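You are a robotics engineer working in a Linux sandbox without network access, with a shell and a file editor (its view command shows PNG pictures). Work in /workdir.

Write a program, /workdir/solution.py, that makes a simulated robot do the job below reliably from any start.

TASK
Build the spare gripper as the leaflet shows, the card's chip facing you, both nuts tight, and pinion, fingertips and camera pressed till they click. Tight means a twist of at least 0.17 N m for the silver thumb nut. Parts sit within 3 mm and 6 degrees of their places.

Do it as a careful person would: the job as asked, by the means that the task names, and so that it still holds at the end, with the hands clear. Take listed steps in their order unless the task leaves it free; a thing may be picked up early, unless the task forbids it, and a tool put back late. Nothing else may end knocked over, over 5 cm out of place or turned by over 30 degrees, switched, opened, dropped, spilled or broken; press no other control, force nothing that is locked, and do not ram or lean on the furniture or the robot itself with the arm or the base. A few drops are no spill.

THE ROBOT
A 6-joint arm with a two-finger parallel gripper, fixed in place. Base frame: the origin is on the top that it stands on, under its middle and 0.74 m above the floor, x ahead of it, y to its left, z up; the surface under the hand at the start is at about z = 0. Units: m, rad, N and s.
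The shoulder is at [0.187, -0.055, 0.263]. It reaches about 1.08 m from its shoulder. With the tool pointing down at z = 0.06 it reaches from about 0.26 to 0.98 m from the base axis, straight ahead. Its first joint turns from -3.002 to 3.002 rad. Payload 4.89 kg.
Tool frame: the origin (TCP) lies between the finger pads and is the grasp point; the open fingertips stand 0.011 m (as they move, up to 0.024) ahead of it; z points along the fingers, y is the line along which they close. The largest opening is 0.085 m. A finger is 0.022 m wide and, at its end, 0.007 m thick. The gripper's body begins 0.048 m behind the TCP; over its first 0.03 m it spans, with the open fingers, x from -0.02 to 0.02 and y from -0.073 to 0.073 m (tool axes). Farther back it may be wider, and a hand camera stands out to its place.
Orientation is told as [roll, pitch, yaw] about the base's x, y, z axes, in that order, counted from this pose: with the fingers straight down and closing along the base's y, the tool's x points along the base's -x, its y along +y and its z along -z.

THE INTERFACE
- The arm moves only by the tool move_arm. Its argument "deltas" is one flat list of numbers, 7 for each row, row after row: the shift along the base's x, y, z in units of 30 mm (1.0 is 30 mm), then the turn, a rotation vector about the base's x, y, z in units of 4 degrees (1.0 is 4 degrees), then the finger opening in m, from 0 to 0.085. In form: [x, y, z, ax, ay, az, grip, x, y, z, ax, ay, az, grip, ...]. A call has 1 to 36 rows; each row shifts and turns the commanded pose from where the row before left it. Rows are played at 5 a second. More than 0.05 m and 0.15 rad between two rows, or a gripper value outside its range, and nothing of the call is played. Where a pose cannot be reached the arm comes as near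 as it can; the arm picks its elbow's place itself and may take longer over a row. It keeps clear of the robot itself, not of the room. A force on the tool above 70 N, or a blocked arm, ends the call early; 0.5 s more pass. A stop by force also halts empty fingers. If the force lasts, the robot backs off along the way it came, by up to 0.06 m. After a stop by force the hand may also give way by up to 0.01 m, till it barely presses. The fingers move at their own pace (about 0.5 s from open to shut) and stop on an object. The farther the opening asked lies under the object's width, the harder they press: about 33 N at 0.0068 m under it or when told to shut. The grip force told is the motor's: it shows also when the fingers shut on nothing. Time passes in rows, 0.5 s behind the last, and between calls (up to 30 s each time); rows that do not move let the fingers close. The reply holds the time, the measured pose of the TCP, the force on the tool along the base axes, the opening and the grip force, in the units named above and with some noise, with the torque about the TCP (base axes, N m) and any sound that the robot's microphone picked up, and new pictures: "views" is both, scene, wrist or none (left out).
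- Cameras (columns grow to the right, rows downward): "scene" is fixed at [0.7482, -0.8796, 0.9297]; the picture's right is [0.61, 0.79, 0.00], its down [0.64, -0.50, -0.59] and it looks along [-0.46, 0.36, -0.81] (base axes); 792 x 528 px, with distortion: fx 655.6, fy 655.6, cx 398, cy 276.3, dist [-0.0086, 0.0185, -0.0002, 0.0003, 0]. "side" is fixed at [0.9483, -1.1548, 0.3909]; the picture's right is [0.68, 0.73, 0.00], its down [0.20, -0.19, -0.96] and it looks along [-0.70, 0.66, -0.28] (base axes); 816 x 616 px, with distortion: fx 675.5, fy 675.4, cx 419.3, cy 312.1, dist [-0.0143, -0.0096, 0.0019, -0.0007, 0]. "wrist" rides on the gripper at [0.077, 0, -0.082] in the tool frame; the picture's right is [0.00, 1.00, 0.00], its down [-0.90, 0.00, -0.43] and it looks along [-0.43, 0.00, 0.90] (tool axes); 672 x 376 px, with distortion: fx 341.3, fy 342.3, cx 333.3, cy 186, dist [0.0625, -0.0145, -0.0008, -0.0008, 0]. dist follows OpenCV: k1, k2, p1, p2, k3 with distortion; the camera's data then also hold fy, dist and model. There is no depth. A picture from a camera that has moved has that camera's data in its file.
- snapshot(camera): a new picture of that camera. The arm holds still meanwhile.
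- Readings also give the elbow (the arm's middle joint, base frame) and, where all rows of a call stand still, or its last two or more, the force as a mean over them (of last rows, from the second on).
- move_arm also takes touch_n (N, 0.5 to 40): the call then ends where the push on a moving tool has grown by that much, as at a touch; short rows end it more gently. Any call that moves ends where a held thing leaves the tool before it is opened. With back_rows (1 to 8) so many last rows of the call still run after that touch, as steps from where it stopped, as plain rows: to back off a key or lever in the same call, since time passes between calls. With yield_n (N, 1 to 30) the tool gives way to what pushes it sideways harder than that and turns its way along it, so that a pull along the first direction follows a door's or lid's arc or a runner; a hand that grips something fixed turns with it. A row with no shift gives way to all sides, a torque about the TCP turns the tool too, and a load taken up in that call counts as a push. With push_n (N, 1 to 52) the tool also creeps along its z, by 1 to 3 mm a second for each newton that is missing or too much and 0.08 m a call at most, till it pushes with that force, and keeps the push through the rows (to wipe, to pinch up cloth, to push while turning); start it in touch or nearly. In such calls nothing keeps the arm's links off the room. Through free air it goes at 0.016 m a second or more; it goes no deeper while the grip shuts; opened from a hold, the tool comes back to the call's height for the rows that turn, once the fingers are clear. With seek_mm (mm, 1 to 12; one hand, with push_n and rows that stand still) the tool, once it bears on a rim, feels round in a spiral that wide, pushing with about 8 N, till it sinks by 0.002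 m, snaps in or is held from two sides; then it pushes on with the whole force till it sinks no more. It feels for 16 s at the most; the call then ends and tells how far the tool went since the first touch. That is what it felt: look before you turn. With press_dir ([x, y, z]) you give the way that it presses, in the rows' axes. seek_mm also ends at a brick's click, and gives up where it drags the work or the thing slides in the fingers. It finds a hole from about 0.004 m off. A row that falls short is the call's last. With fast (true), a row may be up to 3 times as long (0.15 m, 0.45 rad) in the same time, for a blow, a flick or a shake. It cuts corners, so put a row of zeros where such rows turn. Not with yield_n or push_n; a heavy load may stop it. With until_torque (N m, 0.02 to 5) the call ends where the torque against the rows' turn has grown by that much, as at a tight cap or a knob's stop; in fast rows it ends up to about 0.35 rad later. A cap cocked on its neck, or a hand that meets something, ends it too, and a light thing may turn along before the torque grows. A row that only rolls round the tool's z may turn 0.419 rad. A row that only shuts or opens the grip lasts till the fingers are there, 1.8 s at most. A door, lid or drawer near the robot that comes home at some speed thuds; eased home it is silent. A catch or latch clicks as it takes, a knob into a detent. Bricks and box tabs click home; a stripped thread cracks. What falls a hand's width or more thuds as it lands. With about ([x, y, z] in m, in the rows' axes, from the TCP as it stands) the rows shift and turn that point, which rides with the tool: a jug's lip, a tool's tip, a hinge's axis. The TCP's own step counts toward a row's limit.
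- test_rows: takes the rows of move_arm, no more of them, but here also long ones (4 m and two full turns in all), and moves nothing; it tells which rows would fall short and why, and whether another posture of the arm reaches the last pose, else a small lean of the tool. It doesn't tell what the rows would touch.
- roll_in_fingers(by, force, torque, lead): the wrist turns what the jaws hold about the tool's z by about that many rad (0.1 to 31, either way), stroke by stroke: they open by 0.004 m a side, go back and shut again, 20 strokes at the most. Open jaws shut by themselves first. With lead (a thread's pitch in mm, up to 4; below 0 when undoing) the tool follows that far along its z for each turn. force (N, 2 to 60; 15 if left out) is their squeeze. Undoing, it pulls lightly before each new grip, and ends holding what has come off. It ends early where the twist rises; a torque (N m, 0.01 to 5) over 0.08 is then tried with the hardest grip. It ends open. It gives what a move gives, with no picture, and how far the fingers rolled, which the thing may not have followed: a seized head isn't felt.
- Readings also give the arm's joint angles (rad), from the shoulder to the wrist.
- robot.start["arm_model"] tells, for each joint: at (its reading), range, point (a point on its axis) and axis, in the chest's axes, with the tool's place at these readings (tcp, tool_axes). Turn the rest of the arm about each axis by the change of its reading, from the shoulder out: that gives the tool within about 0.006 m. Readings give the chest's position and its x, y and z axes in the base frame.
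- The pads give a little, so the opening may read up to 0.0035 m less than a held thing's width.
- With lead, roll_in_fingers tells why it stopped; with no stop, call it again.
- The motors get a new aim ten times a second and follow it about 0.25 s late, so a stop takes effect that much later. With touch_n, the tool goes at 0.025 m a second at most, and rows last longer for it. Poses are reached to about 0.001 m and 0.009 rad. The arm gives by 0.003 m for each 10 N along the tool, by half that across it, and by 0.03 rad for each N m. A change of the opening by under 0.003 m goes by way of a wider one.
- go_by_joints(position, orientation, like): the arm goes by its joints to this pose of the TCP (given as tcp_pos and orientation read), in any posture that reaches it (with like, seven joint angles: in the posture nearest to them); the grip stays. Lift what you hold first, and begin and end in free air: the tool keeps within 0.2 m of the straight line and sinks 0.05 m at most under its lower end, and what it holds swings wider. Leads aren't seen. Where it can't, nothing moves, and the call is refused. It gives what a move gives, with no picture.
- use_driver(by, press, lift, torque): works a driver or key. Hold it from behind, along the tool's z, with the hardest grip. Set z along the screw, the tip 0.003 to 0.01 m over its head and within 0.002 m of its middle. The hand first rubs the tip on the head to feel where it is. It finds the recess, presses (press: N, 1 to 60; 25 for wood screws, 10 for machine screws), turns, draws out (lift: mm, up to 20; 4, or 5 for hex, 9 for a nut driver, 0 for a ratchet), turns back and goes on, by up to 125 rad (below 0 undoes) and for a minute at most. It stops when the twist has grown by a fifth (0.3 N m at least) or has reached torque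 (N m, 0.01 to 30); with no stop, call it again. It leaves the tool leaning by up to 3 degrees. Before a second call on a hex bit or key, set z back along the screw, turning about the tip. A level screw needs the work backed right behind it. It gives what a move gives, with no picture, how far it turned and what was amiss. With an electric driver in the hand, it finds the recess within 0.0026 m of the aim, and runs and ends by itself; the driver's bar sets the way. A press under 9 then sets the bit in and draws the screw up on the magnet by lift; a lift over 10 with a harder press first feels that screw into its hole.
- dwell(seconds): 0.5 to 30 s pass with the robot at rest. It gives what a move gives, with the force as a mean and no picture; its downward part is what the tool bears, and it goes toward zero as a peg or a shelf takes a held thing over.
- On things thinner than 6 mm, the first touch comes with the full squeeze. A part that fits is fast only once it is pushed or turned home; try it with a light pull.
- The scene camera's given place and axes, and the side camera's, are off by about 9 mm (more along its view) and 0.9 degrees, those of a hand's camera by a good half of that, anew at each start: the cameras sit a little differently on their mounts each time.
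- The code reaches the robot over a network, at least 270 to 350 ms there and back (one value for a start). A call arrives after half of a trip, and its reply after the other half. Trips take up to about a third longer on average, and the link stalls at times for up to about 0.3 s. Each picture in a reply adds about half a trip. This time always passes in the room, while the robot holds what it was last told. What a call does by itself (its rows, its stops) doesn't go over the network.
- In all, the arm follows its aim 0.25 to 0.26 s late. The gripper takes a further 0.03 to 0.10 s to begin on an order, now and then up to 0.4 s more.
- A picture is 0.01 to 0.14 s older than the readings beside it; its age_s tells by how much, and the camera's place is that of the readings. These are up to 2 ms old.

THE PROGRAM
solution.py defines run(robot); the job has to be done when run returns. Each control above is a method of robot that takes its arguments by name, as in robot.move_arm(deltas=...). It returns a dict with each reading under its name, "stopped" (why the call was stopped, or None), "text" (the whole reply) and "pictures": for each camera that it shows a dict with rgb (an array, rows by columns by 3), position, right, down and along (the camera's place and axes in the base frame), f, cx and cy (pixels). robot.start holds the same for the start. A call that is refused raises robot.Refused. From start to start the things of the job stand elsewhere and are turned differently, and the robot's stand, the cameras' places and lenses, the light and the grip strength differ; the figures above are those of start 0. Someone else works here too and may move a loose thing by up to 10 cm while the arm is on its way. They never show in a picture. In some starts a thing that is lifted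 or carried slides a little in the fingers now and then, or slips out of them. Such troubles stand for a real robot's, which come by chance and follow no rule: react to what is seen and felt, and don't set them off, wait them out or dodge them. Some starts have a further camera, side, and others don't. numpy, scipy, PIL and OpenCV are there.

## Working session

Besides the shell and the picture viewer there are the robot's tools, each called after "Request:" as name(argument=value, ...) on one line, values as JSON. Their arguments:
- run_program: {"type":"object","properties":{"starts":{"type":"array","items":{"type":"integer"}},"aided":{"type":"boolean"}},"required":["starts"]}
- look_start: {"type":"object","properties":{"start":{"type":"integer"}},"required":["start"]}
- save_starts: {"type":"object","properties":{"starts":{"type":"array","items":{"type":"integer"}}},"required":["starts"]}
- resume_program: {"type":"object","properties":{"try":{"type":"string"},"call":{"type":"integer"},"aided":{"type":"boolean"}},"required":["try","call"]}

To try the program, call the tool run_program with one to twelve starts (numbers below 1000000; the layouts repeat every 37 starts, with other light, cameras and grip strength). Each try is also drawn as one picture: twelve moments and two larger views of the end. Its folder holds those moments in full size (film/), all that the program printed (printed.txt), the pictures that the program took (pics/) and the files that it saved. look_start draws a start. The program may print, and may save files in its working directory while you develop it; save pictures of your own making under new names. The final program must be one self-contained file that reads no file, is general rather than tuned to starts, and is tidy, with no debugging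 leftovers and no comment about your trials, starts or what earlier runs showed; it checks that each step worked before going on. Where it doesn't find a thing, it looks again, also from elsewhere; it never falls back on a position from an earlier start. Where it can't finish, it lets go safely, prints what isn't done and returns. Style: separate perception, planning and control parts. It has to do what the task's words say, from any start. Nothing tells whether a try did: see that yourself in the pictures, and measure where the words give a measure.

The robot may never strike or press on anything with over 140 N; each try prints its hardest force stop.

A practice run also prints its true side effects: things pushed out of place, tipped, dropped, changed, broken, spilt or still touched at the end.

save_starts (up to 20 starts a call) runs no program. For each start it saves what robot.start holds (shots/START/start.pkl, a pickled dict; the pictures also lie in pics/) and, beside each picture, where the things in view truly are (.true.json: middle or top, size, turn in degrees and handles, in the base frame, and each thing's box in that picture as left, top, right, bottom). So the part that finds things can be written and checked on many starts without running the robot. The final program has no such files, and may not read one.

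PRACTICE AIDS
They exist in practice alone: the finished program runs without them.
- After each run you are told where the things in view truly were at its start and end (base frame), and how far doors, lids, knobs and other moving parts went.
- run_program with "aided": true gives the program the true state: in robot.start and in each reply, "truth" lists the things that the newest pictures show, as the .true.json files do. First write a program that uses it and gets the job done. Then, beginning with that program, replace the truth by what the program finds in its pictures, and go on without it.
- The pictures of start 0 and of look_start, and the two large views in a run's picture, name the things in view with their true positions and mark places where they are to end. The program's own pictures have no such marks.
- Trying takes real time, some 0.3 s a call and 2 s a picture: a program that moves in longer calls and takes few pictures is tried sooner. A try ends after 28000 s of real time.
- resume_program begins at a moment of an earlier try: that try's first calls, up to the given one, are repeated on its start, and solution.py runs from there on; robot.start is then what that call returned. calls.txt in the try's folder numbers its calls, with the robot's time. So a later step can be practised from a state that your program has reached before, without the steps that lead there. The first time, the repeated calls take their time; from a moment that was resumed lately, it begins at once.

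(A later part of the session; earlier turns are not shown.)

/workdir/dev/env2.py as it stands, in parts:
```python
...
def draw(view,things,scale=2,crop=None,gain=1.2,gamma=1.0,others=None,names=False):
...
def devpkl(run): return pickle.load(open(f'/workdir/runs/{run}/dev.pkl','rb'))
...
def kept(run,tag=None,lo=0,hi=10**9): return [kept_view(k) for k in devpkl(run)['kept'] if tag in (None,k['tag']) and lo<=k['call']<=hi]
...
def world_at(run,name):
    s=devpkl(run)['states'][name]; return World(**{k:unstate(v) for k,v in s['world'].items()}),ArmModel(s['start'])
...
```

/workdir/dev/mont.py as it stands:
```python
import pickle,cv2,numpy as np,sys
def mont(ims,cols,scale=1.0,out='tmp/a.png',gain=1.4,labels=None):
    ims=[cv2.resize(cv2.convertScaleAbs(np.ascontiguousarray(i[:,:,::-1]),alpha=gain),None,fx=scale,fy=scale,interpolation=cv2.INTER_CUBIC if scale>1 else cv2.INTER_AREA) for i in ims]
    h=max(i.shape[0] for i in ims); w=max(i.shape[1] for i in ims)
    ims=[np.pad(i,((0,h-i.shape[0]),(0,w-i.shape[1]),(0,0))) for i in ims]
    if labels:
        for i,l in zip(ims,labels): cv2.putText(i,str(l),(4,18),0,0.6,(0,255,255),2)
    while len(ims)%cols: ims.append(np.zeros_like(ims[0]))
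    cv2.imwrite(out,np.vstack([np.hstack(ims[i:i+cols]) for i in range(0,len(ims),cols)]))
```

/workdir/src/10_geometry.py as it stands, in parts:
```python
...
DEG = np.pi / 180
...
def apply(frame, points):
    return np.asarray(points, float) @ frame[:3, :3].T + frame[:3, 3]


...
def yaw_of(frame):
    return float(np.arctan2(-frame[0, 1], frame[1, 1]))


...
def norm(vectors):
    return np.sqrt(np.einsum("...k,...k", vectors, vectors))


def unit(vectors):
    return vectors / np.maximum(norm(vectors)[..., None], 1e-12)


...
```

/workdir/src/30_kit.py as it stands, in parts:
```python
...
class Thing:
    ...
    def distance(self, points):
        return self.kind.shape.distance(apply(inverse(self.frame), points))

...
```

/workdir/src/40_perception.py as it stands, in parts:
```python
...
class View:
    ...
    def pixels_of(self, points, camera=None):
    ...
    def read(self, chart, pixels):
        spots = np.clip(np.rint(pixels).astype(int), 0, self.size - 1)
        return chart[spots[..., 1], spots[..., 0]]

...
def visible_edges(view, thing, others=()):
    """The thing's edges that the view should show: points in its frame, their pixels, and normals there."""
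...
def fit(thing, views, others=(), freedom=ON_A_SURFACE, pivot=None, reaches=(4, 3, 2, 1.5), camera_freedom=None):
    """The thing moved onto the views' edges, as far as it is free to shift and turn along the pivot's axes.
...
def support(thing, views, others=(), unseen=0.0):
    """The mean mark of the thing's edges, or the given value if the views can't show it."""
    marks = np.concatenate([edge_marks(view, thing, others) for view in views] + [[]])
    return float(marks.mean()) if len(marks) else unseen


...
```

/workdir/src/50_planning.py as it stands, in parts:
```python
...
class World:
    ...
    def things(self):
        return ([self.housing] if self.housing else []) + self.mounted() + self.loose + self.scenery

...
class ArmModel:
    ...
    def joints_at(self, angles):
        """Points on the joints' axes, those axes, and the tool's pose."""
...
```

```bash
cd /workdir; python3 dev/steps.py '020_*' | cut -c1-250
```

```text
== 020_start11
   30 survey [270.2 -489.4] 0.12 21 [cove0.89 hold0.71 card0.15 brac0.76 fing0.80 fing0.76 moto0.80 pini0.73 spac0.94 spac0.92 end 0.90 end 0.89 came0.69 fing0.83 fing0.80 rack0.80 rack0.76 thum0.77 thum0.72 roll0.80 roll0.80 leaf0.41]
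31 motor w25 y-15 l0 s.74.76.75 >y-75 t0.0 p0.0 P-0.1/.60
54 pinion w24 y-75 l0 s.74.60.51 >y-75 t0.2 p0.2 P0.3/.55!
75 lspacer w14 y-75 l0 s.91.88.83 >y-90 t30.9 p-0.1 P0.6/.80
95 rspacer w14 y-90 l0 s.91.87.81 >y-90 t-0.1 p-0.1 P0.3/.82
117 broller w16 y-75 l0 s.79.74.52 >y-45 t8.5 p-0.8 P-0.4/.79
143 froller w16 y150 l10 s.81.80.75 >y-45 t-0.2 p-0.2 P1.2/.79
167 lstop w14 y-60 l0 s.94.95.87 >y-90 t9.5 p-0.7 P-1.2/.87
189 rstop w14 y-45 l0 s.95.91.89
   195 > heard: thud stopped in row 17: the held thing left the tool; the commanded pose is now the measured one
   195 LOST [417.4 -235.9 119.8]
   206 examine end stop [448.6 -267.7 6.6] [-0.00 -0.00 1.0] [[[448.5 -267.7 6.6] [-0.00 0.00 1.0] 0.92]]
207 rstop w14 y-45 l0 s.95.89.92 >y-75 t8.8 p-0.5 P0.0/.90
232 lrack w12 y-148 l0 s.89.89.87
   238 SLID [4.5 0.00 6.6] [-14.0 0.00 0.00] 0.91
 >y-180 sl[],0.00 t-0.6 p-0.7 h0.8 P0.8/.76
259 rrack w12 y-176 l0 s.90.90.88 >y0 sl[],0.00 t0.2 p0.2 h0.2 P0.7/.84
278 cover w56 y-102 l0 s.96.98.96 >y-90 t-0.2 p-0.2 P0.3/.91
297 lnut w24 y-60 l0 s.73.83.85 >y-75 t4.2 p-0.2 n4.4 n2.4 n2.4T P1.3/.71!
327 rnut w24 y-30 l0 s.75.83.86 >y-75 t-0.7 p-0.7 n2.6 n0.4 n0.2T P1.8/.80!
355 bracket w17 y-99 l10 s.83.86.81 >y-90 t16.8 p-0.2 P0.6/.83
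376 card w36 y-12 l8 s.33.49.67 >y0 t-0.0 p-0.2 P2.4/.86 P0.2/.68x3
403 lfinger w20 y-70 l0 s.79.79.74 >y-90 sl[0.22],0.22 t0.0 p-0.2 h0.2 P-0.4/.72
423 rfinger w8 y174 l0 s.84.87.88 >y0
   433 SLID [-1.2 0.00 4.9] [0.42 -0.00 0.00] 0.94
 >y0 sl[0.45],0.45 t-1.1 p-1.3 h0.3 P0.6/.88
449 lfingert w16 y-29 l0 s.88.87.87 >y0 sl[0.18],0.18 t0.8 p0.6 h-0.7 P1.0/.86!
474 rfingert w16 y23 l0 s.90.86.87 >y0 sl[0.98],0.98 t0.7 p0.4 h-0.0 P-0.0/.87!
512 camera w39 y-5 l20 s.69.66.62 >y0 t1.0 p0.9 P-1.4/.67! sl[0.64],0.64 sl[0.38],0.38
   538 inspect [moto-1.00 pini-1.00 spac-1.00 spac-1.00 roll0.68 roll0.59 end 0.85 end 0.85 rack0.55 rack0.26 cove0.82 thum0.74 thum0.77 brac0.86 card0.59 fing0.75 fing0.77 fing0.77 fing0.74 came0.63]
   539 real time 1511.06 cpu 174.77 rss 433
== 020_start3
   30 survey [269.5 -490.3] 0.20 21 [cove0.90 hold0.79 card0.02 brac0.81 fing0.84 fing0.83 moto0.79 pini0.65 spac0.94 spac0.93 end 0.96 end 0.94 came0.76 fing0.82 fing0.81 rack0.86 rack0.77 thum0.84 thum0.77 roll0.80 roll0.78 leaf0.61]
31 motor w25 y-75 l0 s.70.83.82 >y-90 t8.2 p-0.2 P-0.1/.66
53 pinion w24 y-75 l0 s.71.55.52 >y-75 t-0.1 p-0.2 P-1.1/.59!
73 lspacer w14 y-75 l0 s.91.90.86 >y-90 t30.5 p-0.1 P-0.5/.79
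95 rspacer w14 y-75 l10 s.91.87.87 >y-90 t-1.4 p-1.4 P0.5/.86
114 broller w16 y-90 l0 s.80.69.57 >y-45 t-0.0 p-0.1 P-0.0/.78
136 froller w16 y-90 l10 s.77.00
   138 LOST [226.0 -932.6 4.2]
   151 examine roller [137.0 -930.2 4.1] [-0.00 -0.00 1.0] [[[136.4 -930.1 4.2] [-0.00 0.00 1.0] 0.76]]
152 froller w16 y150 l10 s.77
   155 > the forearm leant on something, up to 17 N
.88.81 >y-45 t9.4 p0.1 P1.0/.85
177 lstop w14 y-60 l0 s.96.97.97 >y-90 t9.9 p9.2
   190 > the tool went since the first touch: [-0.0003, 0.0001, -0.0007] stopped in row 5: it sank and bears again, or is held from two sides; the commanded pose is now the measured one
 S-0.7 P-1.1/.86
194 rstop w14 y-45 l0 s.96.94.97 >y-75 t-0.1 p-0.1 P-0.5/.91
217 lrack w12 y-18 l0 s.78.79.64 >y0 sl[],0.00 t-0.1 p-0.5 h-0.3 P-0.1/.79
241 rrack w12 y-179 l20 s.89.81.84 >y0 sl[],0.00 t2.5 p1.6
   258 > the tool went since the first touch: [-0.0009, -0.0009, -0.0007] stopped in row 5: it sank and bears again, or is held from two sides; the commanded pose is now the measured one
 S1.4 h0.3 P-0.2/.92
264 cover w56 y-88 l0 s.98.96.94 >y-90 t9.9 p0.1 P0.2/.94
287 lnut w24 y-60 l0 s.75.86.89
   294 SLID [-0.00 0.00 -3.5] [0.00 -0.68 0.00] 0.91
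 >y-75 t5.7 p5.0
   305 > the tool went since the first touch: [0.0001, 0.0011, -0.0049] stopped in row 5: it sank and bears again, or is held from two sides; the commanded pose is now the measured one
 S0.1 n3.6 n1.3 n0.4 n-0.9 n-2.4 n-4.6T P2.1/.74! P0.1/.75x3!
326 rnut w24 y-60 l0 s.74.82.89 >y-75 t4.6 p3.7
   344 > the tool went since the first touch: [0.0007, -0.0007, -0.0026] stopped in row 5: it sank and bears again, or is held from two sides; the commanded pose is now the measured one
 S-3.2 n2.1 n-0.9 n-1.7T P1.3/.74!
356 bracket w17 y-85 l10 s.85.84.89 >y-90 t16.2 p-0.3 P0.3/.85
383 card w36 y5 l9 s.47.91.78 >y0 t-0.0 p-0.2 P1.2/.83
407 lfinger w20 y-68 l0 s.79.79.80 >y-90 sl[0.10],0.10 t-0.1 p-0.2 h-0.3 P1.8/.76
429 rfinger w20 y58 l0 s.84.86.84 >y-90 sl[-0.44],-0.44 t0.1 p-0.0 h0.2 P2.6/.85 P-0.2/.76x3
461 lfingert w16 y22 l0 s.90.87.88 >y0 sl[-0.37],-0.37 t13.4 p12.9
   480 > the tool went since the first touch: [0.0003, 0.0014, -0.0004]
 S12.6
   481 by sight 14.73 0.65
 >y0 sl[-1.7],-2.08 t0.7 p0.5 h-0.3 P0.9/.85!
505 rfingert w16 y15 l0 s.88.86.87
   512 SLID [-4.2 -0.00 1.4] [15.8 -0.00 0.00] 0.62
 >y0
   514 SLID [-3.0 0.00 5.3] [14.8 -0.00 0.00] 0.79
 >y0 sl[-1.5],-1.52 t28.2 p27.5
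   522 > the tool went since the first touch: [-0.0001, -0.0023, -0.0002]
 S27.3
   523 by sight 4.06 0.32
 >y0 sl[-0.23],-1.75 t28.0 p27.5
   537 > the tool went since the first touch: [0.002, 0.0004, 0.0]
 S27.4
   538 by sight 6.09 0.38
 >y0 sl[0.29],-1.46 t28.0 p27.7
   550 > the tool went since the first touch: [0.0022, 0.0011, 0.0]
 S27.6
   551 by sight 2.66 0.46
 BENCH>y-60
   560 LOST [429.5 -450.3 17.6]
   574 examine fingertip [437.8 -460.4 7.8] [-1.0 0.00 0.00] [[[435.1 -461.2 11.6] [-0.00 0.00 1.0] 0.81]]
575 rfingert w16 y-60 l0 s.91.90.94 >y0 sl[0.40],-1.06 t0.1 p-0.0 h0.2 P2.5/.86! P0.9/.77x3!
609 camera w39 y-21 l30 s.83.81.73 >y0 t0.8 p0.7 P-0.1/.80! sl[-0.28],-0.28 sl[0.50],0.50
   642 inspect [moto-1.00 pini-1.00 spac-1.00 spac-1.00 roll0.66 roll0.75 end 0.86 end 0.79 rack0.40 rack0.30 cove0.80 thum0.75 thum0.74 brac0.80 card0.64 fing0.73 fing0.76 fing0.72 fing0.71 came0.63]
   643 real time 2100.16 cpu 208.99 rss 435
== 020_start5
   30 survey [270.4 -490.2] 0.06 21 [cove0.93 hold0.77 card0.31 brac0.81 fing0.83 fing0.81 moto0.82 pini0.70 spac0.95 spac0.93 end 0.95 end 0.94 came0.70 fing0.83 fing0.81 rack0.87 rack0.82 thum0.81 thum0.77 roll0.82 roll0.75 leaf0.58]
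31 motor w25 y-60 l0 s.78.86.80 >y-90 t0.1 p0.0 P0.2/.73
53 pinion w24 y-75 l0 s.69.52.48 >y-75 t0.5 p0.0 P-0.5/.58!
76 lspacer w14 y-75 l0 s.91.88.89 >y-90 t30.2 p-0.1 P0.8/.83
98 rspacer w14 y-75 l0 s.91.86.87 >y-90 t16.4 p0.1 P1.0/.83
119 broller w16 y-90 l0 s.80.73.64 >y-45 t10.0 p9.8
   137 > the tool went since the first touch: [0.0003, 0.0009, -0.0101] stopped in row 5: it sank and bears again, or is held from two sides; the commanded pose is now the measured one
 S-0.7 P0.2/.79
141 froller w16 y-75 l0 s.79.78.61 >y-45 t10.0 p-0.3 P-0.2/.83
161 lstop w14 y-45 l0 s.96.97.97 >y-90 t9.4 p-0.1 P-0.0/.91
186 rstop w14 y-120 l0 s.95.96.96 >y-90 t-0.5 p-0.5 P-0.5/.93
212 lrack w12 y-1 l0 s.79.78.65 >y0 sl[],0.00 t0.3 p-0.1 h-0.5 P0.0/.81
241 rrack w12 y180 l0 s.93.91.90 >y0 sl[],0.00 t3.0 p-0.1 h-0.1 P0.2/.88
268 cover w56 y-125 l0 s.97.97.95 >y-90 t-0.1 p-0.2 P0.4/.94
291 lnut w24 y-60 l0 s.78.84.87 >y-75 t4.4 p-0.2 n3.2 n-0.4 n-0.7T P0.9/.76!
322 rnut w24 y-60 l0 s.76.82.87 >y-75 t-0.2 p-0.3 n2.2 n-1.1 n-1.3T P1.1/.80!
353 bracket w28 y-3 l19 s.74.66.57 >y0 t17.8 p17.6
   372 > the tool went since the first touch: [-0.0011, 0.0005, -0.0182] stopped in row 5: it sank and bears again, or is held from two sides; the commanded pose is now the measured one
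 S-0.6 P0.8/.72
376 card w36 y177 l0 s.75.81.83 >y-180 t4.8 p-0.3 P-1.2/.73
400 lfinger w20 y-101 l0 s.78.72.82 >y-90 sl[-0.93],-0.93 t-0.1 p-0.2 h0.1 P0.6/.75
426 rfinger w20 y116 l10 s.85.84.79 >y-90 sl[-0.13],-0.13 t0.2 p-0.1 h0.1 P0.7/.83
449 lfingert w16 y10 l0 s.88.87.87 >y0 sl[-0.07],-0.07 t11.9 p0.3 h0.3 P0.5/.86!
473 rfingert w22 y-116 l0 s.96.93.93 >y-90 sl[0.12],0.12 t12.6 p0.6 h0.3 P0.2/.92!
498 camera w23 y-63 l20 s.88.82.83 >y-90 t1.0 p0.9 P2.6/.83! P-0.1/.63x3! sl[-0.69],-0.69 sl[0.02],0.02
   533 inspect [moto-1.00 pini-1.00 spac-1.00 spac-1.00 roll0.72 roll0.74 end 0.87 end 0.87 rack0.39 rack0.27 cove0.83 thum0.80 thum0.81 brac0.85 card0.68 fing0.83 fing0.80 fing0.76 fing0.74 came0.67]
   534 real time 1457.02 cpu 172.73 rss 438
== 020_start6
   30 SECOND ROUND [cove hold card brac fing fing moto spac spac end  end  came fing fing rack rack thum thum roll roll]
   44 survey [270.4 -490.2] 0.29 21 [cove0.91 hold0.77 card0.17 brac0.70 fing0.81 fing0.80 moto0.71 spac0.89 spac0.89 end 0.93 end 0.90 came0.65 fing0.81 fing0.79 rack0.77 rack0.66 thum0.77 thum0.74 roll0.83 roll0.79 pini0.61 leaf0.59]
45 motor w25 y-75 l0 s.73.80.78 >y-90 t8.8 p0.1 P0.1/.59
67 pinion w24 y-75 l0 s.69.52.47 >y-75 t-0.1 p-0.2 P-0.6/.59!
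88 lspacer w14 y-75 l0 s.93.82.83 >y-90 t12.4 p-1.1 P0.7/.81
116 rspacer w14 y-30 l0 s.95.87.90 >y-90 t0.1 p0.1 P0.6/.84
139 broller w16 y-75 l0 s.76.75.65 >y-45 t9.3 p-0.1 P0.6/.80
157 froller w16 y-75 l0 s.76.75.61 >y-45 t4.3 p-0.0 P0.4/.86
181 lstop w14 y-30 l0 s.97.92.86 >y-90 t9.7 p0.1 P-0.5/.90
205 rstop w14 y-60 l0 s.96.95.97 >y-75 t0.1 p0.1 P0.7/.93
229 lrack w12 y-155 l0 s.89.90.64
   235 SLID [2.4 0.00 2.1] [-7.4 0.00 0.00] 0.91
 >y-180 sl[],0.00 t0.6 p0.4 h-0.3 P0.8/.90
252 rrack w12 y175 l0 s.77.81.66 >y0 sl[],0.00 t2.7 p-0.4 h0.2 P0.8/.84
275 cover w56 y-88 l0 s.86.98.94 >y-90 t11.5 p-0.3 P0.1/.93
299 lnut w24 y-60 l0 s.75.85.85 >y-75 t-0.4 p-0.5 n1.5 n-2.1 n-2.4T P1.3/.74!
333 rnut w24 y-60 l0 s.76.85.85 >y-75 t-0.3 p-0.3 n2.7 n-1.4 n-2.3T P1.7/.81!
362 bracket w17 y-122 l0 s.79.85.86 >y-90 t20.0 p2.6
   383 > the tool went since the first touch: [-0.0012, 0.0032, -0.0024]
 S-0.0 P-0.3/.86
391 card w36 y-35 l2 s.53.68.72 >y0 t13.9 p-0.5 P2.0/.82 P0.5/.72x3
423 lfinger w20 y-89 l0 s.69.75.76 >y-90 sl[0.34],0.34 t-0.1 p-0.2 h0.5 P1.7/.77
453 rfinger w8 y-37 l0 s.81.85.89 >y-180 sl[-0.19],-0.19 t0.1 p-0.1 h-0.1 P0.2/.86
478 lfingert w16 y-1 l0 s.89.86.86 >y0
   487 > heard: thud, thud, thud, thud stopped in row 14: the held thing left the tool; the commanded pose is now the measured one
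   487 LOST [286.1 -432.9 181.8]
   498 examine fingertip [325.3 -455.7 11.6] [0.00 -0.00 1.0] []
   516 examine fingertip [244.9 -571.7 10.9] [0.00 -1.0 -0.00] []
   526 examine fingertip [298.9 -408.9 7.8] [-1.0 -0.00 0.00] []
   545 examine fingertip [382.4 -975.1 11.6] [-0.00 0.00 1.0] []
   549 examine fingertip [346.3 -981.8 7.9] [-1.0 -0.00 0.00] []
   573 examine fingertip [213.2 -462.7 11.0] [0.00 -1.0 0.00] []
   584 examine fingertip [515.4 -364.2 11.6] [-0.00 -0.00 1.0] []
   585 real time 1633.31 cpu 212.98 rss 594
```

```bash
cd /workdir && export OMP_NUM_THREADS=1 OPENBLAS_NUM_THREADS=1 && cat > tmp/h4.py <<'E'
exec(open('dev/env2.py').read())
d=devpkl('020_start3'); w,model=world_at('020_start3','front roller')
L=w.scenery[0]; print(L.frame[:3,3]*1000,yaw_of(L.frame)/DEG); print(L.corners*1000)
print('points',model.points*1000); print('axes',model.axes, model.rest)
for c,r in d['replies']:
    if 152<=c<=162 or 241<=c<=250:
        a=np.array(r['joint angles'])[[0,1,3,4,5,6]]; P,A,T=model.joints_at(a)
        joints=P[2:]
        ds=[L.distance(np.linspace(s,e,30)).min()*1000 for s,e in zip(joints,joints[1:])]
        print(c,np.array(r['tcp_pos'])*1000,np.array(r['force']),np.array(ds),'elbow',np.array(r['elbow'])*1000,(P[2:]*1000).round().tolist(),'leant' in r['text'])
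E
python3 tmp/h4.py; ls runs/020_start3/film runs/020_start3/pics | head -20
```

```text
[ 116.7 -506.1    0. ] -6.032772620408418
[[  94.6 -715.     0. ]
 [ -64.5 -698.2  250. ]
 [ -66.5 -698.   248.7]
 [  92.2 -714.7    0. ]
 [ 138.8 -297.3    0. ]
 [ -20.3 -280.5  250. ]
 [ -22.3 -280.3  248.7]
 [ 136.4 -297.1    0. ]]
points [[  60.1   -0.2  263. ]
 [ 198.1   -1.   263. ]
 [  66.4 -119.3  671. ]
 [  64.3 -505.1  601.8]
 [ 191.3 -505.8  601.8]
 [ 190.7 -605.8  501.8]]
axes [[ 0.  0.  1.]
 [ 1. -0.  0.]
 [ 1. -0.  0.]
 [-1.  0.  0.]
 [ 0.  1.  0.]
 [ 0.  0. -1.]] [-1.6  0.3  1.5  1.7  1.6 -1.6]
153 [ 118.9 -922.7  126.5] [ 0.7 -0.6 -0.6] [ 78.6  80.2 162.3] elbow [   7.6 -395.8  407.4] [[9.0, -397.0, 408.0], [-48.0, -781.0, 354.0], [78.0, -799.0, 354.0], [87.0, -908.0, 264.0]] False
154 [ 132.8 -928.2  124.9] [0.5 0.2 0.2] [102.  102.  179.6] elbow [  24.9 -404.3  387. ] [[22.0, -405.0, 386.0], [-21.0, -794.0, 355.0], [106.0, -808.0, 355.0], [110.0, -916.0, 264.0]] False
155 [ 133.2 -927.1   45.7] [ 0.8 -0.6 -0.1] [ 64.4  90.8 149.6] elbow [  20.2 -414.8  355.5] [[22.0, -413.0, 358.0], [-19.0, -794.0, 278.0], [107.0, -808.0, 278.0], [112.0, -915.0, 186.0]] True
156 [ 132.2 -929.1   27. ] [-0.1  0.4  0.6] [ 54.8  93.  141.3] elbow [  24.4 -415.5  344.8] [[21.0, -416.0, 343.0], [-21.0, -796.0, 259.0], [105.0, -810.0, 259.0], [110.0, -918.0, 167.0]] False
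157 [ 133.1 -928.2   27.6] [ 1.2 -0.9  0.4] [ 56.3  91.8 142.2] elbow [  20.8 -415.2  347.2] [[22.0, -415.0, 346.0], [-19.0, -795.0, 259.0], [107.0, -809.0, 259.0], [112.0, -916.0, 167.0]] False
158 [ 133.1 -928.1   27.3] [ 0.5  0.2 -0.4] [ 56.3  91.8 142.1] elbow [  20.8 -415.2  347.2] [[22.0, -415.0, 346.0], [-19.0, -795.0, 259.0], [107.0, -809.0, 259.0], [112.0, -916.0, 167.0]] False
159 [ 133.1 -928.1   27.3] [ 0.6  0.2 -0.3] [ 56.3  91.8 142.1] elbow [  20.8 -415.2  347.2] [[22.0, -415.0, 346.0], [-19.0, -795.0, 259.0], [107.0, -809.0, 259.0], [112.0, -916.0, 167.0]] False
160 [ 134.3 -927.4  139.3] [ 0.5  0.  -0.1] [112.5 112.5 187.2] elbow [  24.9 -406.5  384.8] [[24.0, -406.0, 386.0], [-18.0, -795.0, 370.0], [109.0, -808.0, 370.0], [114.0, -916.0, 278.0]] False
162 [ 303.9 -456.8  140.5] [1.1 0.3 1.1] [262.4 262.4 319.7] elbow [ 109.2 -148.7  658. ] [[108.0, -147.0, 659.0], [185.0, -425.0, 393.0], [308.0, -391.0, 393.0], [322.0, -474.0, 280.0]] False
242 [  43.7 -836.4  138.9] [0.1 0.5 0.3] [123.9 123.9 155.8] elbow [  39.3 -353.2  493.3] [[38.0, -356.0, 494.0], [7.0, -724.0, 364.0], [134.0, -735.0, 364.0], [92.0, -835.0, 274.0]] False
243 [  42.2 -838.6  138.7] [-0.5  0.1  0.6] [122.2 122.2 153.6] elbow [  36.7 -356.7  490.2] [[37.0, -358.0, 491.0], [6.0, -727.0, 363.0], [132.0, -738.0, 363.0], [90.0, -838.0, 272.0]] False
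244 [  42.3 -838.4   68.6] [-0.5 -1.   0.3] [ 84.3  84.3 119.6] elbow [  36.3 -375.4  461.1] [[35.0, -375.0, 461.0], [6.0, -728.0, 292.0], [132.0, -739.0, 292.0], [90.0, -838.0, 201.0]] False
245 [  42.1 -838.9   42.4] [ 0.  -0.8 -0.8] [ 70.5  70.5 112.2] elbow [  32.5 -383.1  447.9] [[35.0, -382.0, 448.0], [6.0, -729.0, 267.0], [132.0, -739.0, 267.0], [90.0, -839.0, 176.0]] False
246 [  42.5 -838.1   42.2] [ 0.1 -0.8  0.1] [ 70.3  70.3 112.1] elbow [  35.5 -380.7  447. ] [[35.0, -382.0, 449.0], [6.0, -728.0, 266.0], [132.0, -738.0, 266.0], [90.0, -838.0, 176.0]] False
247 [  42.4 -838.1   42.2] [-0.3 -0.4 -0.1] [ 70.3  70.3 112.1] elbow [  35.5 -380.7  447. ] [[35.0, -382.0, 449.0], [6.0, -728.0, 266.0], [132.0, -738.0, 266.0], [90.0, -838.0, 176.0]] False
248 [  42.4 -838.1   42.2] [0.9 0.1 0. ] [ 70.3  70.3 112.1] elbow [  35.5 -380.7  447. ] [[35.0, -382.0, 449.0], [6.0, -728.0, 266.0], [132.0, -738.0, 266.0], [90.0, -838.0, 176.0]] False
249 [  43.2 -837.5  154.5] [0.  0.5 0.2] [131.7 131.7 163. ] elbow [  36.8 -356.7  499.7] [[38.0, -355.0, 496.0], [7.0, -727.0, 378.0], [134.0, -738.0, 378.0], [92.0, -837.0, 287.0]] False
runs/020_start3/film:
00_0s.png
01_63s.png
02_116s.png
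03_227s.png
04_317s.png
05_507s.png
06_710s.png
07_1060s.png
08_1272s.png
09_1658s.png
10_1939s.png
11_2386s.png

runs/020_start3/pics:
000_scene.json
000_scene.png
000_side.json
000_side.png
000_wrist.json
```

View /workdir/runs/020_start3/film.png

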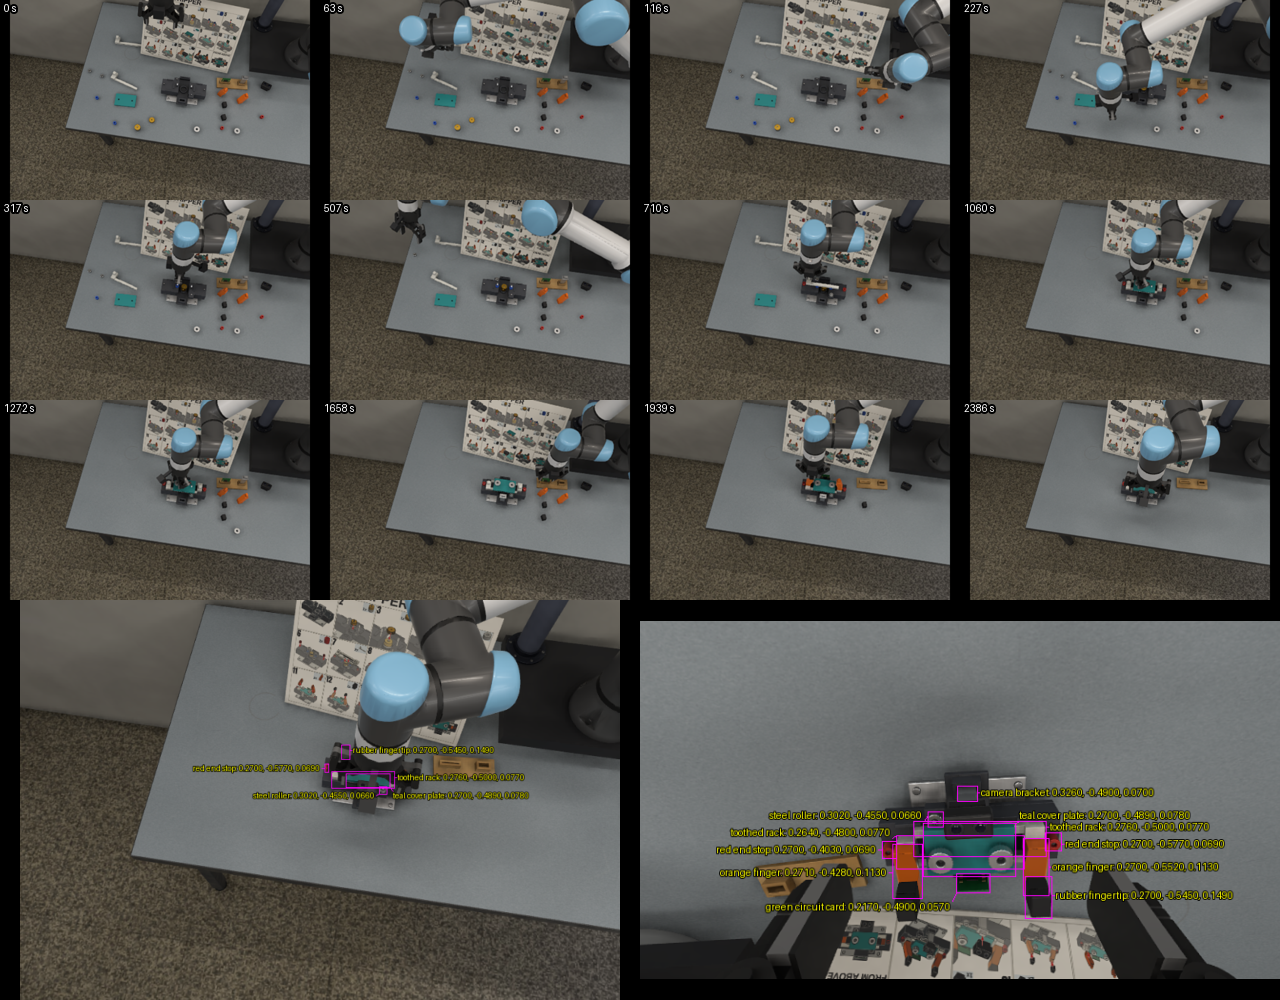

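```bash
cd /workdir && export OMP_NUM_THREADS=1 OPENBLAS_NUM_THREADS=1 && cat > tmp/h4.py <<'E'
exec(open('dev/env2.py').read())
for run in ('020_start3','020_start11','020_start6','020_start5'):
  d=devpkl(run); w,model=world_at(run,'front roller')
  L=w.scenery[0]; pts=apply(L.frame,L.kind.shape.surface_points)
  for c,r in d['replies']:
    a=np.array(r['joint angles'])[[0,1,3,4,5,6]]; P,A,T=model.joints_at(a)
    e,wr=P[2],P[3]; u=unit(wr-e); lat=-A[3]; n=np.cross(lat,u)
    q=(pts-wr)@np.array([u,lat,n]).T
    dist=norm(q-np.c_[np.clip(q[:,0],-0.392,0),0*q[:,:2]])
    i=dist.argmin()
    if dist[i]<0.092: print(run,c,round(dist[i]*1000),q[i]*1000,'leant' in r['text'])
run='020_start3'; w,model=world_at(run,'front roller'); L=w.scenery[0]
for v in kept(run):
    if v.tag in('sight','search','survey','inspect','placed') and len(visible_edges(v,L)[0])>50:
        f=fit(L,[v],reaches=(8,6,4,3,2)); print(v.tag,v.call,(f.frame[:2,3]-L.frame[:2,3])*1000,round((yaw_of(f.frame)-yaw_of(L.frame))/DEG,1),round(support(f,[v]),2),end='; ')
E
python3 tmp/h4.py
```

```text
020_start3 143 83 [-90.4 -18.7  80.4] False
020_start3 151 89 [-63.  -28.6  83.8] False
020_start3 155 72 [-83.1 -55.5  45.5] True
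020_start3 156 61 [-87.9 -51.9  31.8] False
020_start3 157 62 [-86.6 -53.3  32.4] False
020_start3 158 62 [-86.6 -53.3  32.4] False
020_start3 159 62 [-86.6 -53.3  32.4] False
020_start3 244 87 [ -1.8 -70.3  51.5] False
020_start3 245 74 [ -5.9 -61.7  41. ] False
020_start3 246 74 [ -5.1 -61.7  40.4] False
020_start3 247 74 [ -5.1 -61.7  40.4] False
020_start3 248 74 [ -5.1 -61.7  40.4] False
survey 15 [1.4 2. ] 0.3 0.69; survey 17 [-0.5  0.7] 0.2 0.95; survey 30 [-0.4 -0.8] 0.2 0.99; placed 606 [-6.2  5.3] -0.3 0.31; placed 608 [-12.1  -2.1] -2.1 0.95; inspect 640 [-6.9  5.5] -0.0 0.35; inspect 642 [-12.    7.6] -2.1 0.79; 
```

View /workdir/runs/020_start3/film/05_507s.png

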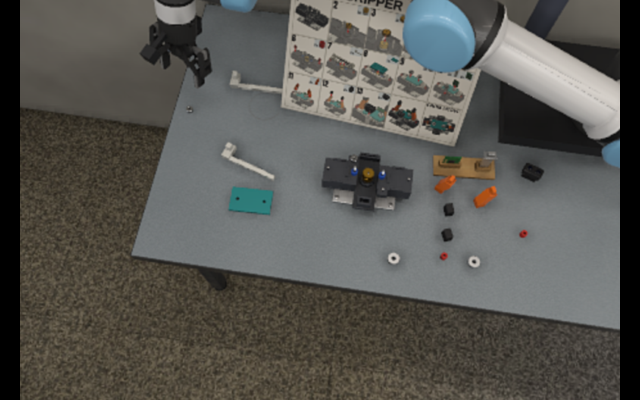

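```bash
cd /workdir && export OMP_NUM_THREADS=1 OPENBLAS_NUM_THREADS=1 && cat > dev/show.py <<'E'
"""show.py RUN LO HI [scale] [crop] [cols]: kept views with the believed pose drawn"""
exec(open('/workdir/dev/env2.py').read())
a=sys.argv[1:]; scale=float(a[3]) if len(a)>3 else 3; crop=int(a[4]) if len(a)>4 else 30; cols=int(a[5]) if len(a)>5 else 6
ims=[];lab=[]
for v in kept(a[0],None,int(a[1]),int(a[2])):
    if crop:
        t=v.things[0]; uv=v.pixels_of(t.corners); lo=np.clip(uv.min(0)-crop,0,v.size-20); hi=np.clip(uv.max(0)+crop,20,v.size)
        im=draw(v,v.things[:1],scale,gain=1.0,gamma=0.6,others=v.others)[int(lo[1]*scale):int(hi[1]*scale),int(lo[0]*scale):int(hi[0]*scale)]
    else: im=draw(v,v.things,scale,gain=1.0,gamma=0.7,others=v.others or None)
    ims.append(im); lab.append(f"{v.call} {v.tag[:5]} {support(v.things[0],[v],v.others):.2f}")
mont(ims,cols,1.0,out='/workdir/tmp/a.png',gain=1.1,labels=lab)
E
python3 dev/show.py 020_start3 505 552 2.2 28 7; grep -n "" runs/020_start3/trace.txt | awk '$2>=461 && $2<=524' | cut -d: -f2- | cut -c1-170
```

```text
 461 left fingertip pick [360.9 -301.9 11.6] w 15.70 yaw 21.75 lean 0.00 1.10 0.46
 462   sight [-0.31 0.05 0.00] 0.90
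 463   sight [0.04 0.15 0.00] 0.87
 467   sight [0.11 -0.07 -0.00] 0.88
 468   closed 16.10 [-0.34 0.03 0.06]
 470   put goal [0.00 0.00 1.0] yaw 0.01 lean 0.23 0.42
 471   slide left [-0.37] -0.37
 478   touch 13.40 [-0.40 -1.0 0.90] False
 479   push 12.90 [-0.78 0.96 6.9] False
 480      > the tool went since the first touch: [0.0003, 0.0014, -0.0004]
 480   seek 12.60 [-0.17 0.55 8.0] False None
 481   by sight 14.73 0.65
 487   put goal [0.00 0.00 1.0] yaw 0.01 lean 0.23 0.42
 488   slide left [-1.7] -2.08
 495      > heard: snap
 495   touch 0.70 [-0.90 1.0 0.70] True
 496   push 0.50 [-0.02 0.61 6.8] True
 502   slid home -0.34 [-1.0 0.00 2.7]
 504   placed [-0.37 -0.23 0.87] 0.85 1 True
 505 right fingertip pick [301.9 -302.3 11.6] w 15.70 yaw 14.55 lean 0.00 1.10 0.45
 506   sight [-0.28 -0.10 -0.00] 0.88
 507   sight [-0.07 0.17 0.00] 0.86
 510   sight [0.00 -0.05 -0.00] 0.87
 511   closed 15.90 [0.25 -0.24 0.17]
 512   SLID [-4.2 -0.00 1.4] [15.8 -0.00 0.00] 0.62
 513   put goal [0.00 0.00 1.0] yaw 0.01 lean 15.78 0.30
 514   SLID [-3.0 0.00 5.3] [14.8 -0.00 0.00] 0.79
 515   put goal [0.00 0.00 1.0] yaw 0.01 lean 30.58 0.39
 516   slide right [-1.5] -1.52
 520   touch 28.24 [0.60 -0.30 2.2] False
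 521   push 27.48 [0.08 0.03 6.8] False
 522      > the tool went since the first touch: [-0.0001, -0.0023, -0.0002]
 522   seek 27.26 [0.06 -0.04 7.9] False None
 523   by sight 4.06 0.32
```

View /workdir/tmp/a.png

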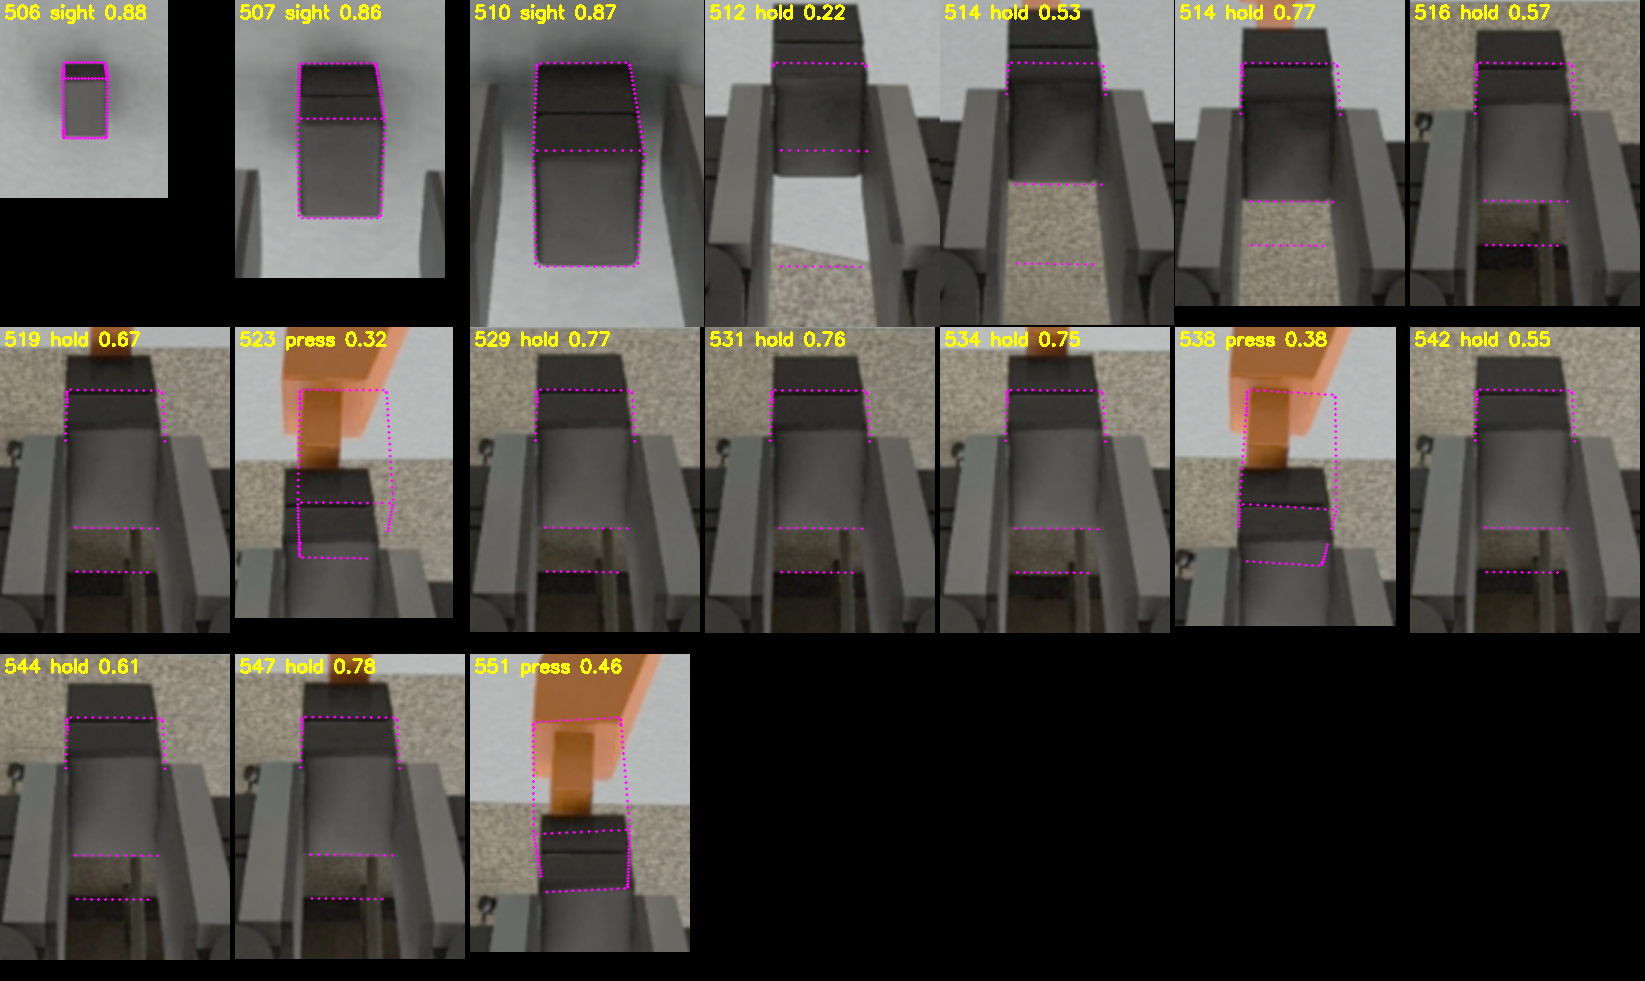

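```bash
cd /workdir && export OMP_NUM_THREADS=1 OPENBLAS_NUM_THREADS=1 && cat > tmp/h5.py <<'E'
exec(open('/workdir/dev/env2.py').read())
ims=[];lab=[];scale=2.2;crop=30
for run,lo,hi in (('020_start3',290,305),('020_start3',467,494),('020_start11',427,440),('020_start11',236,244)):
  for v in kept(run,None,lo,hi):
    t=v.things[0]; uv=v.pixels_of(t.corners); lo=np.clip(uv.min(0)-crop,0,v.size-20); hi=np.clip(uv.max(0)+crop,20,v.size)
    im=draw(v,v.things[:1],scale,gain=1.0,gamma=0.6,others=v.others)[int(lo[1]*scale):int(hi[1]*scale),int(lo[0]*scale):int(hi[0]*scale)]
    ims.append(im[:420,:330]); lab.append(f"{v.call} {v.tag[:5]} {support(v.things[0],[v],v.others):.2f}")
mont(ims,6,1.0,out='/workdir/tmp/a.png',gain=1.1,labels=lab)
E
python3 tmp/h5.py
```

```text
(no output)
```

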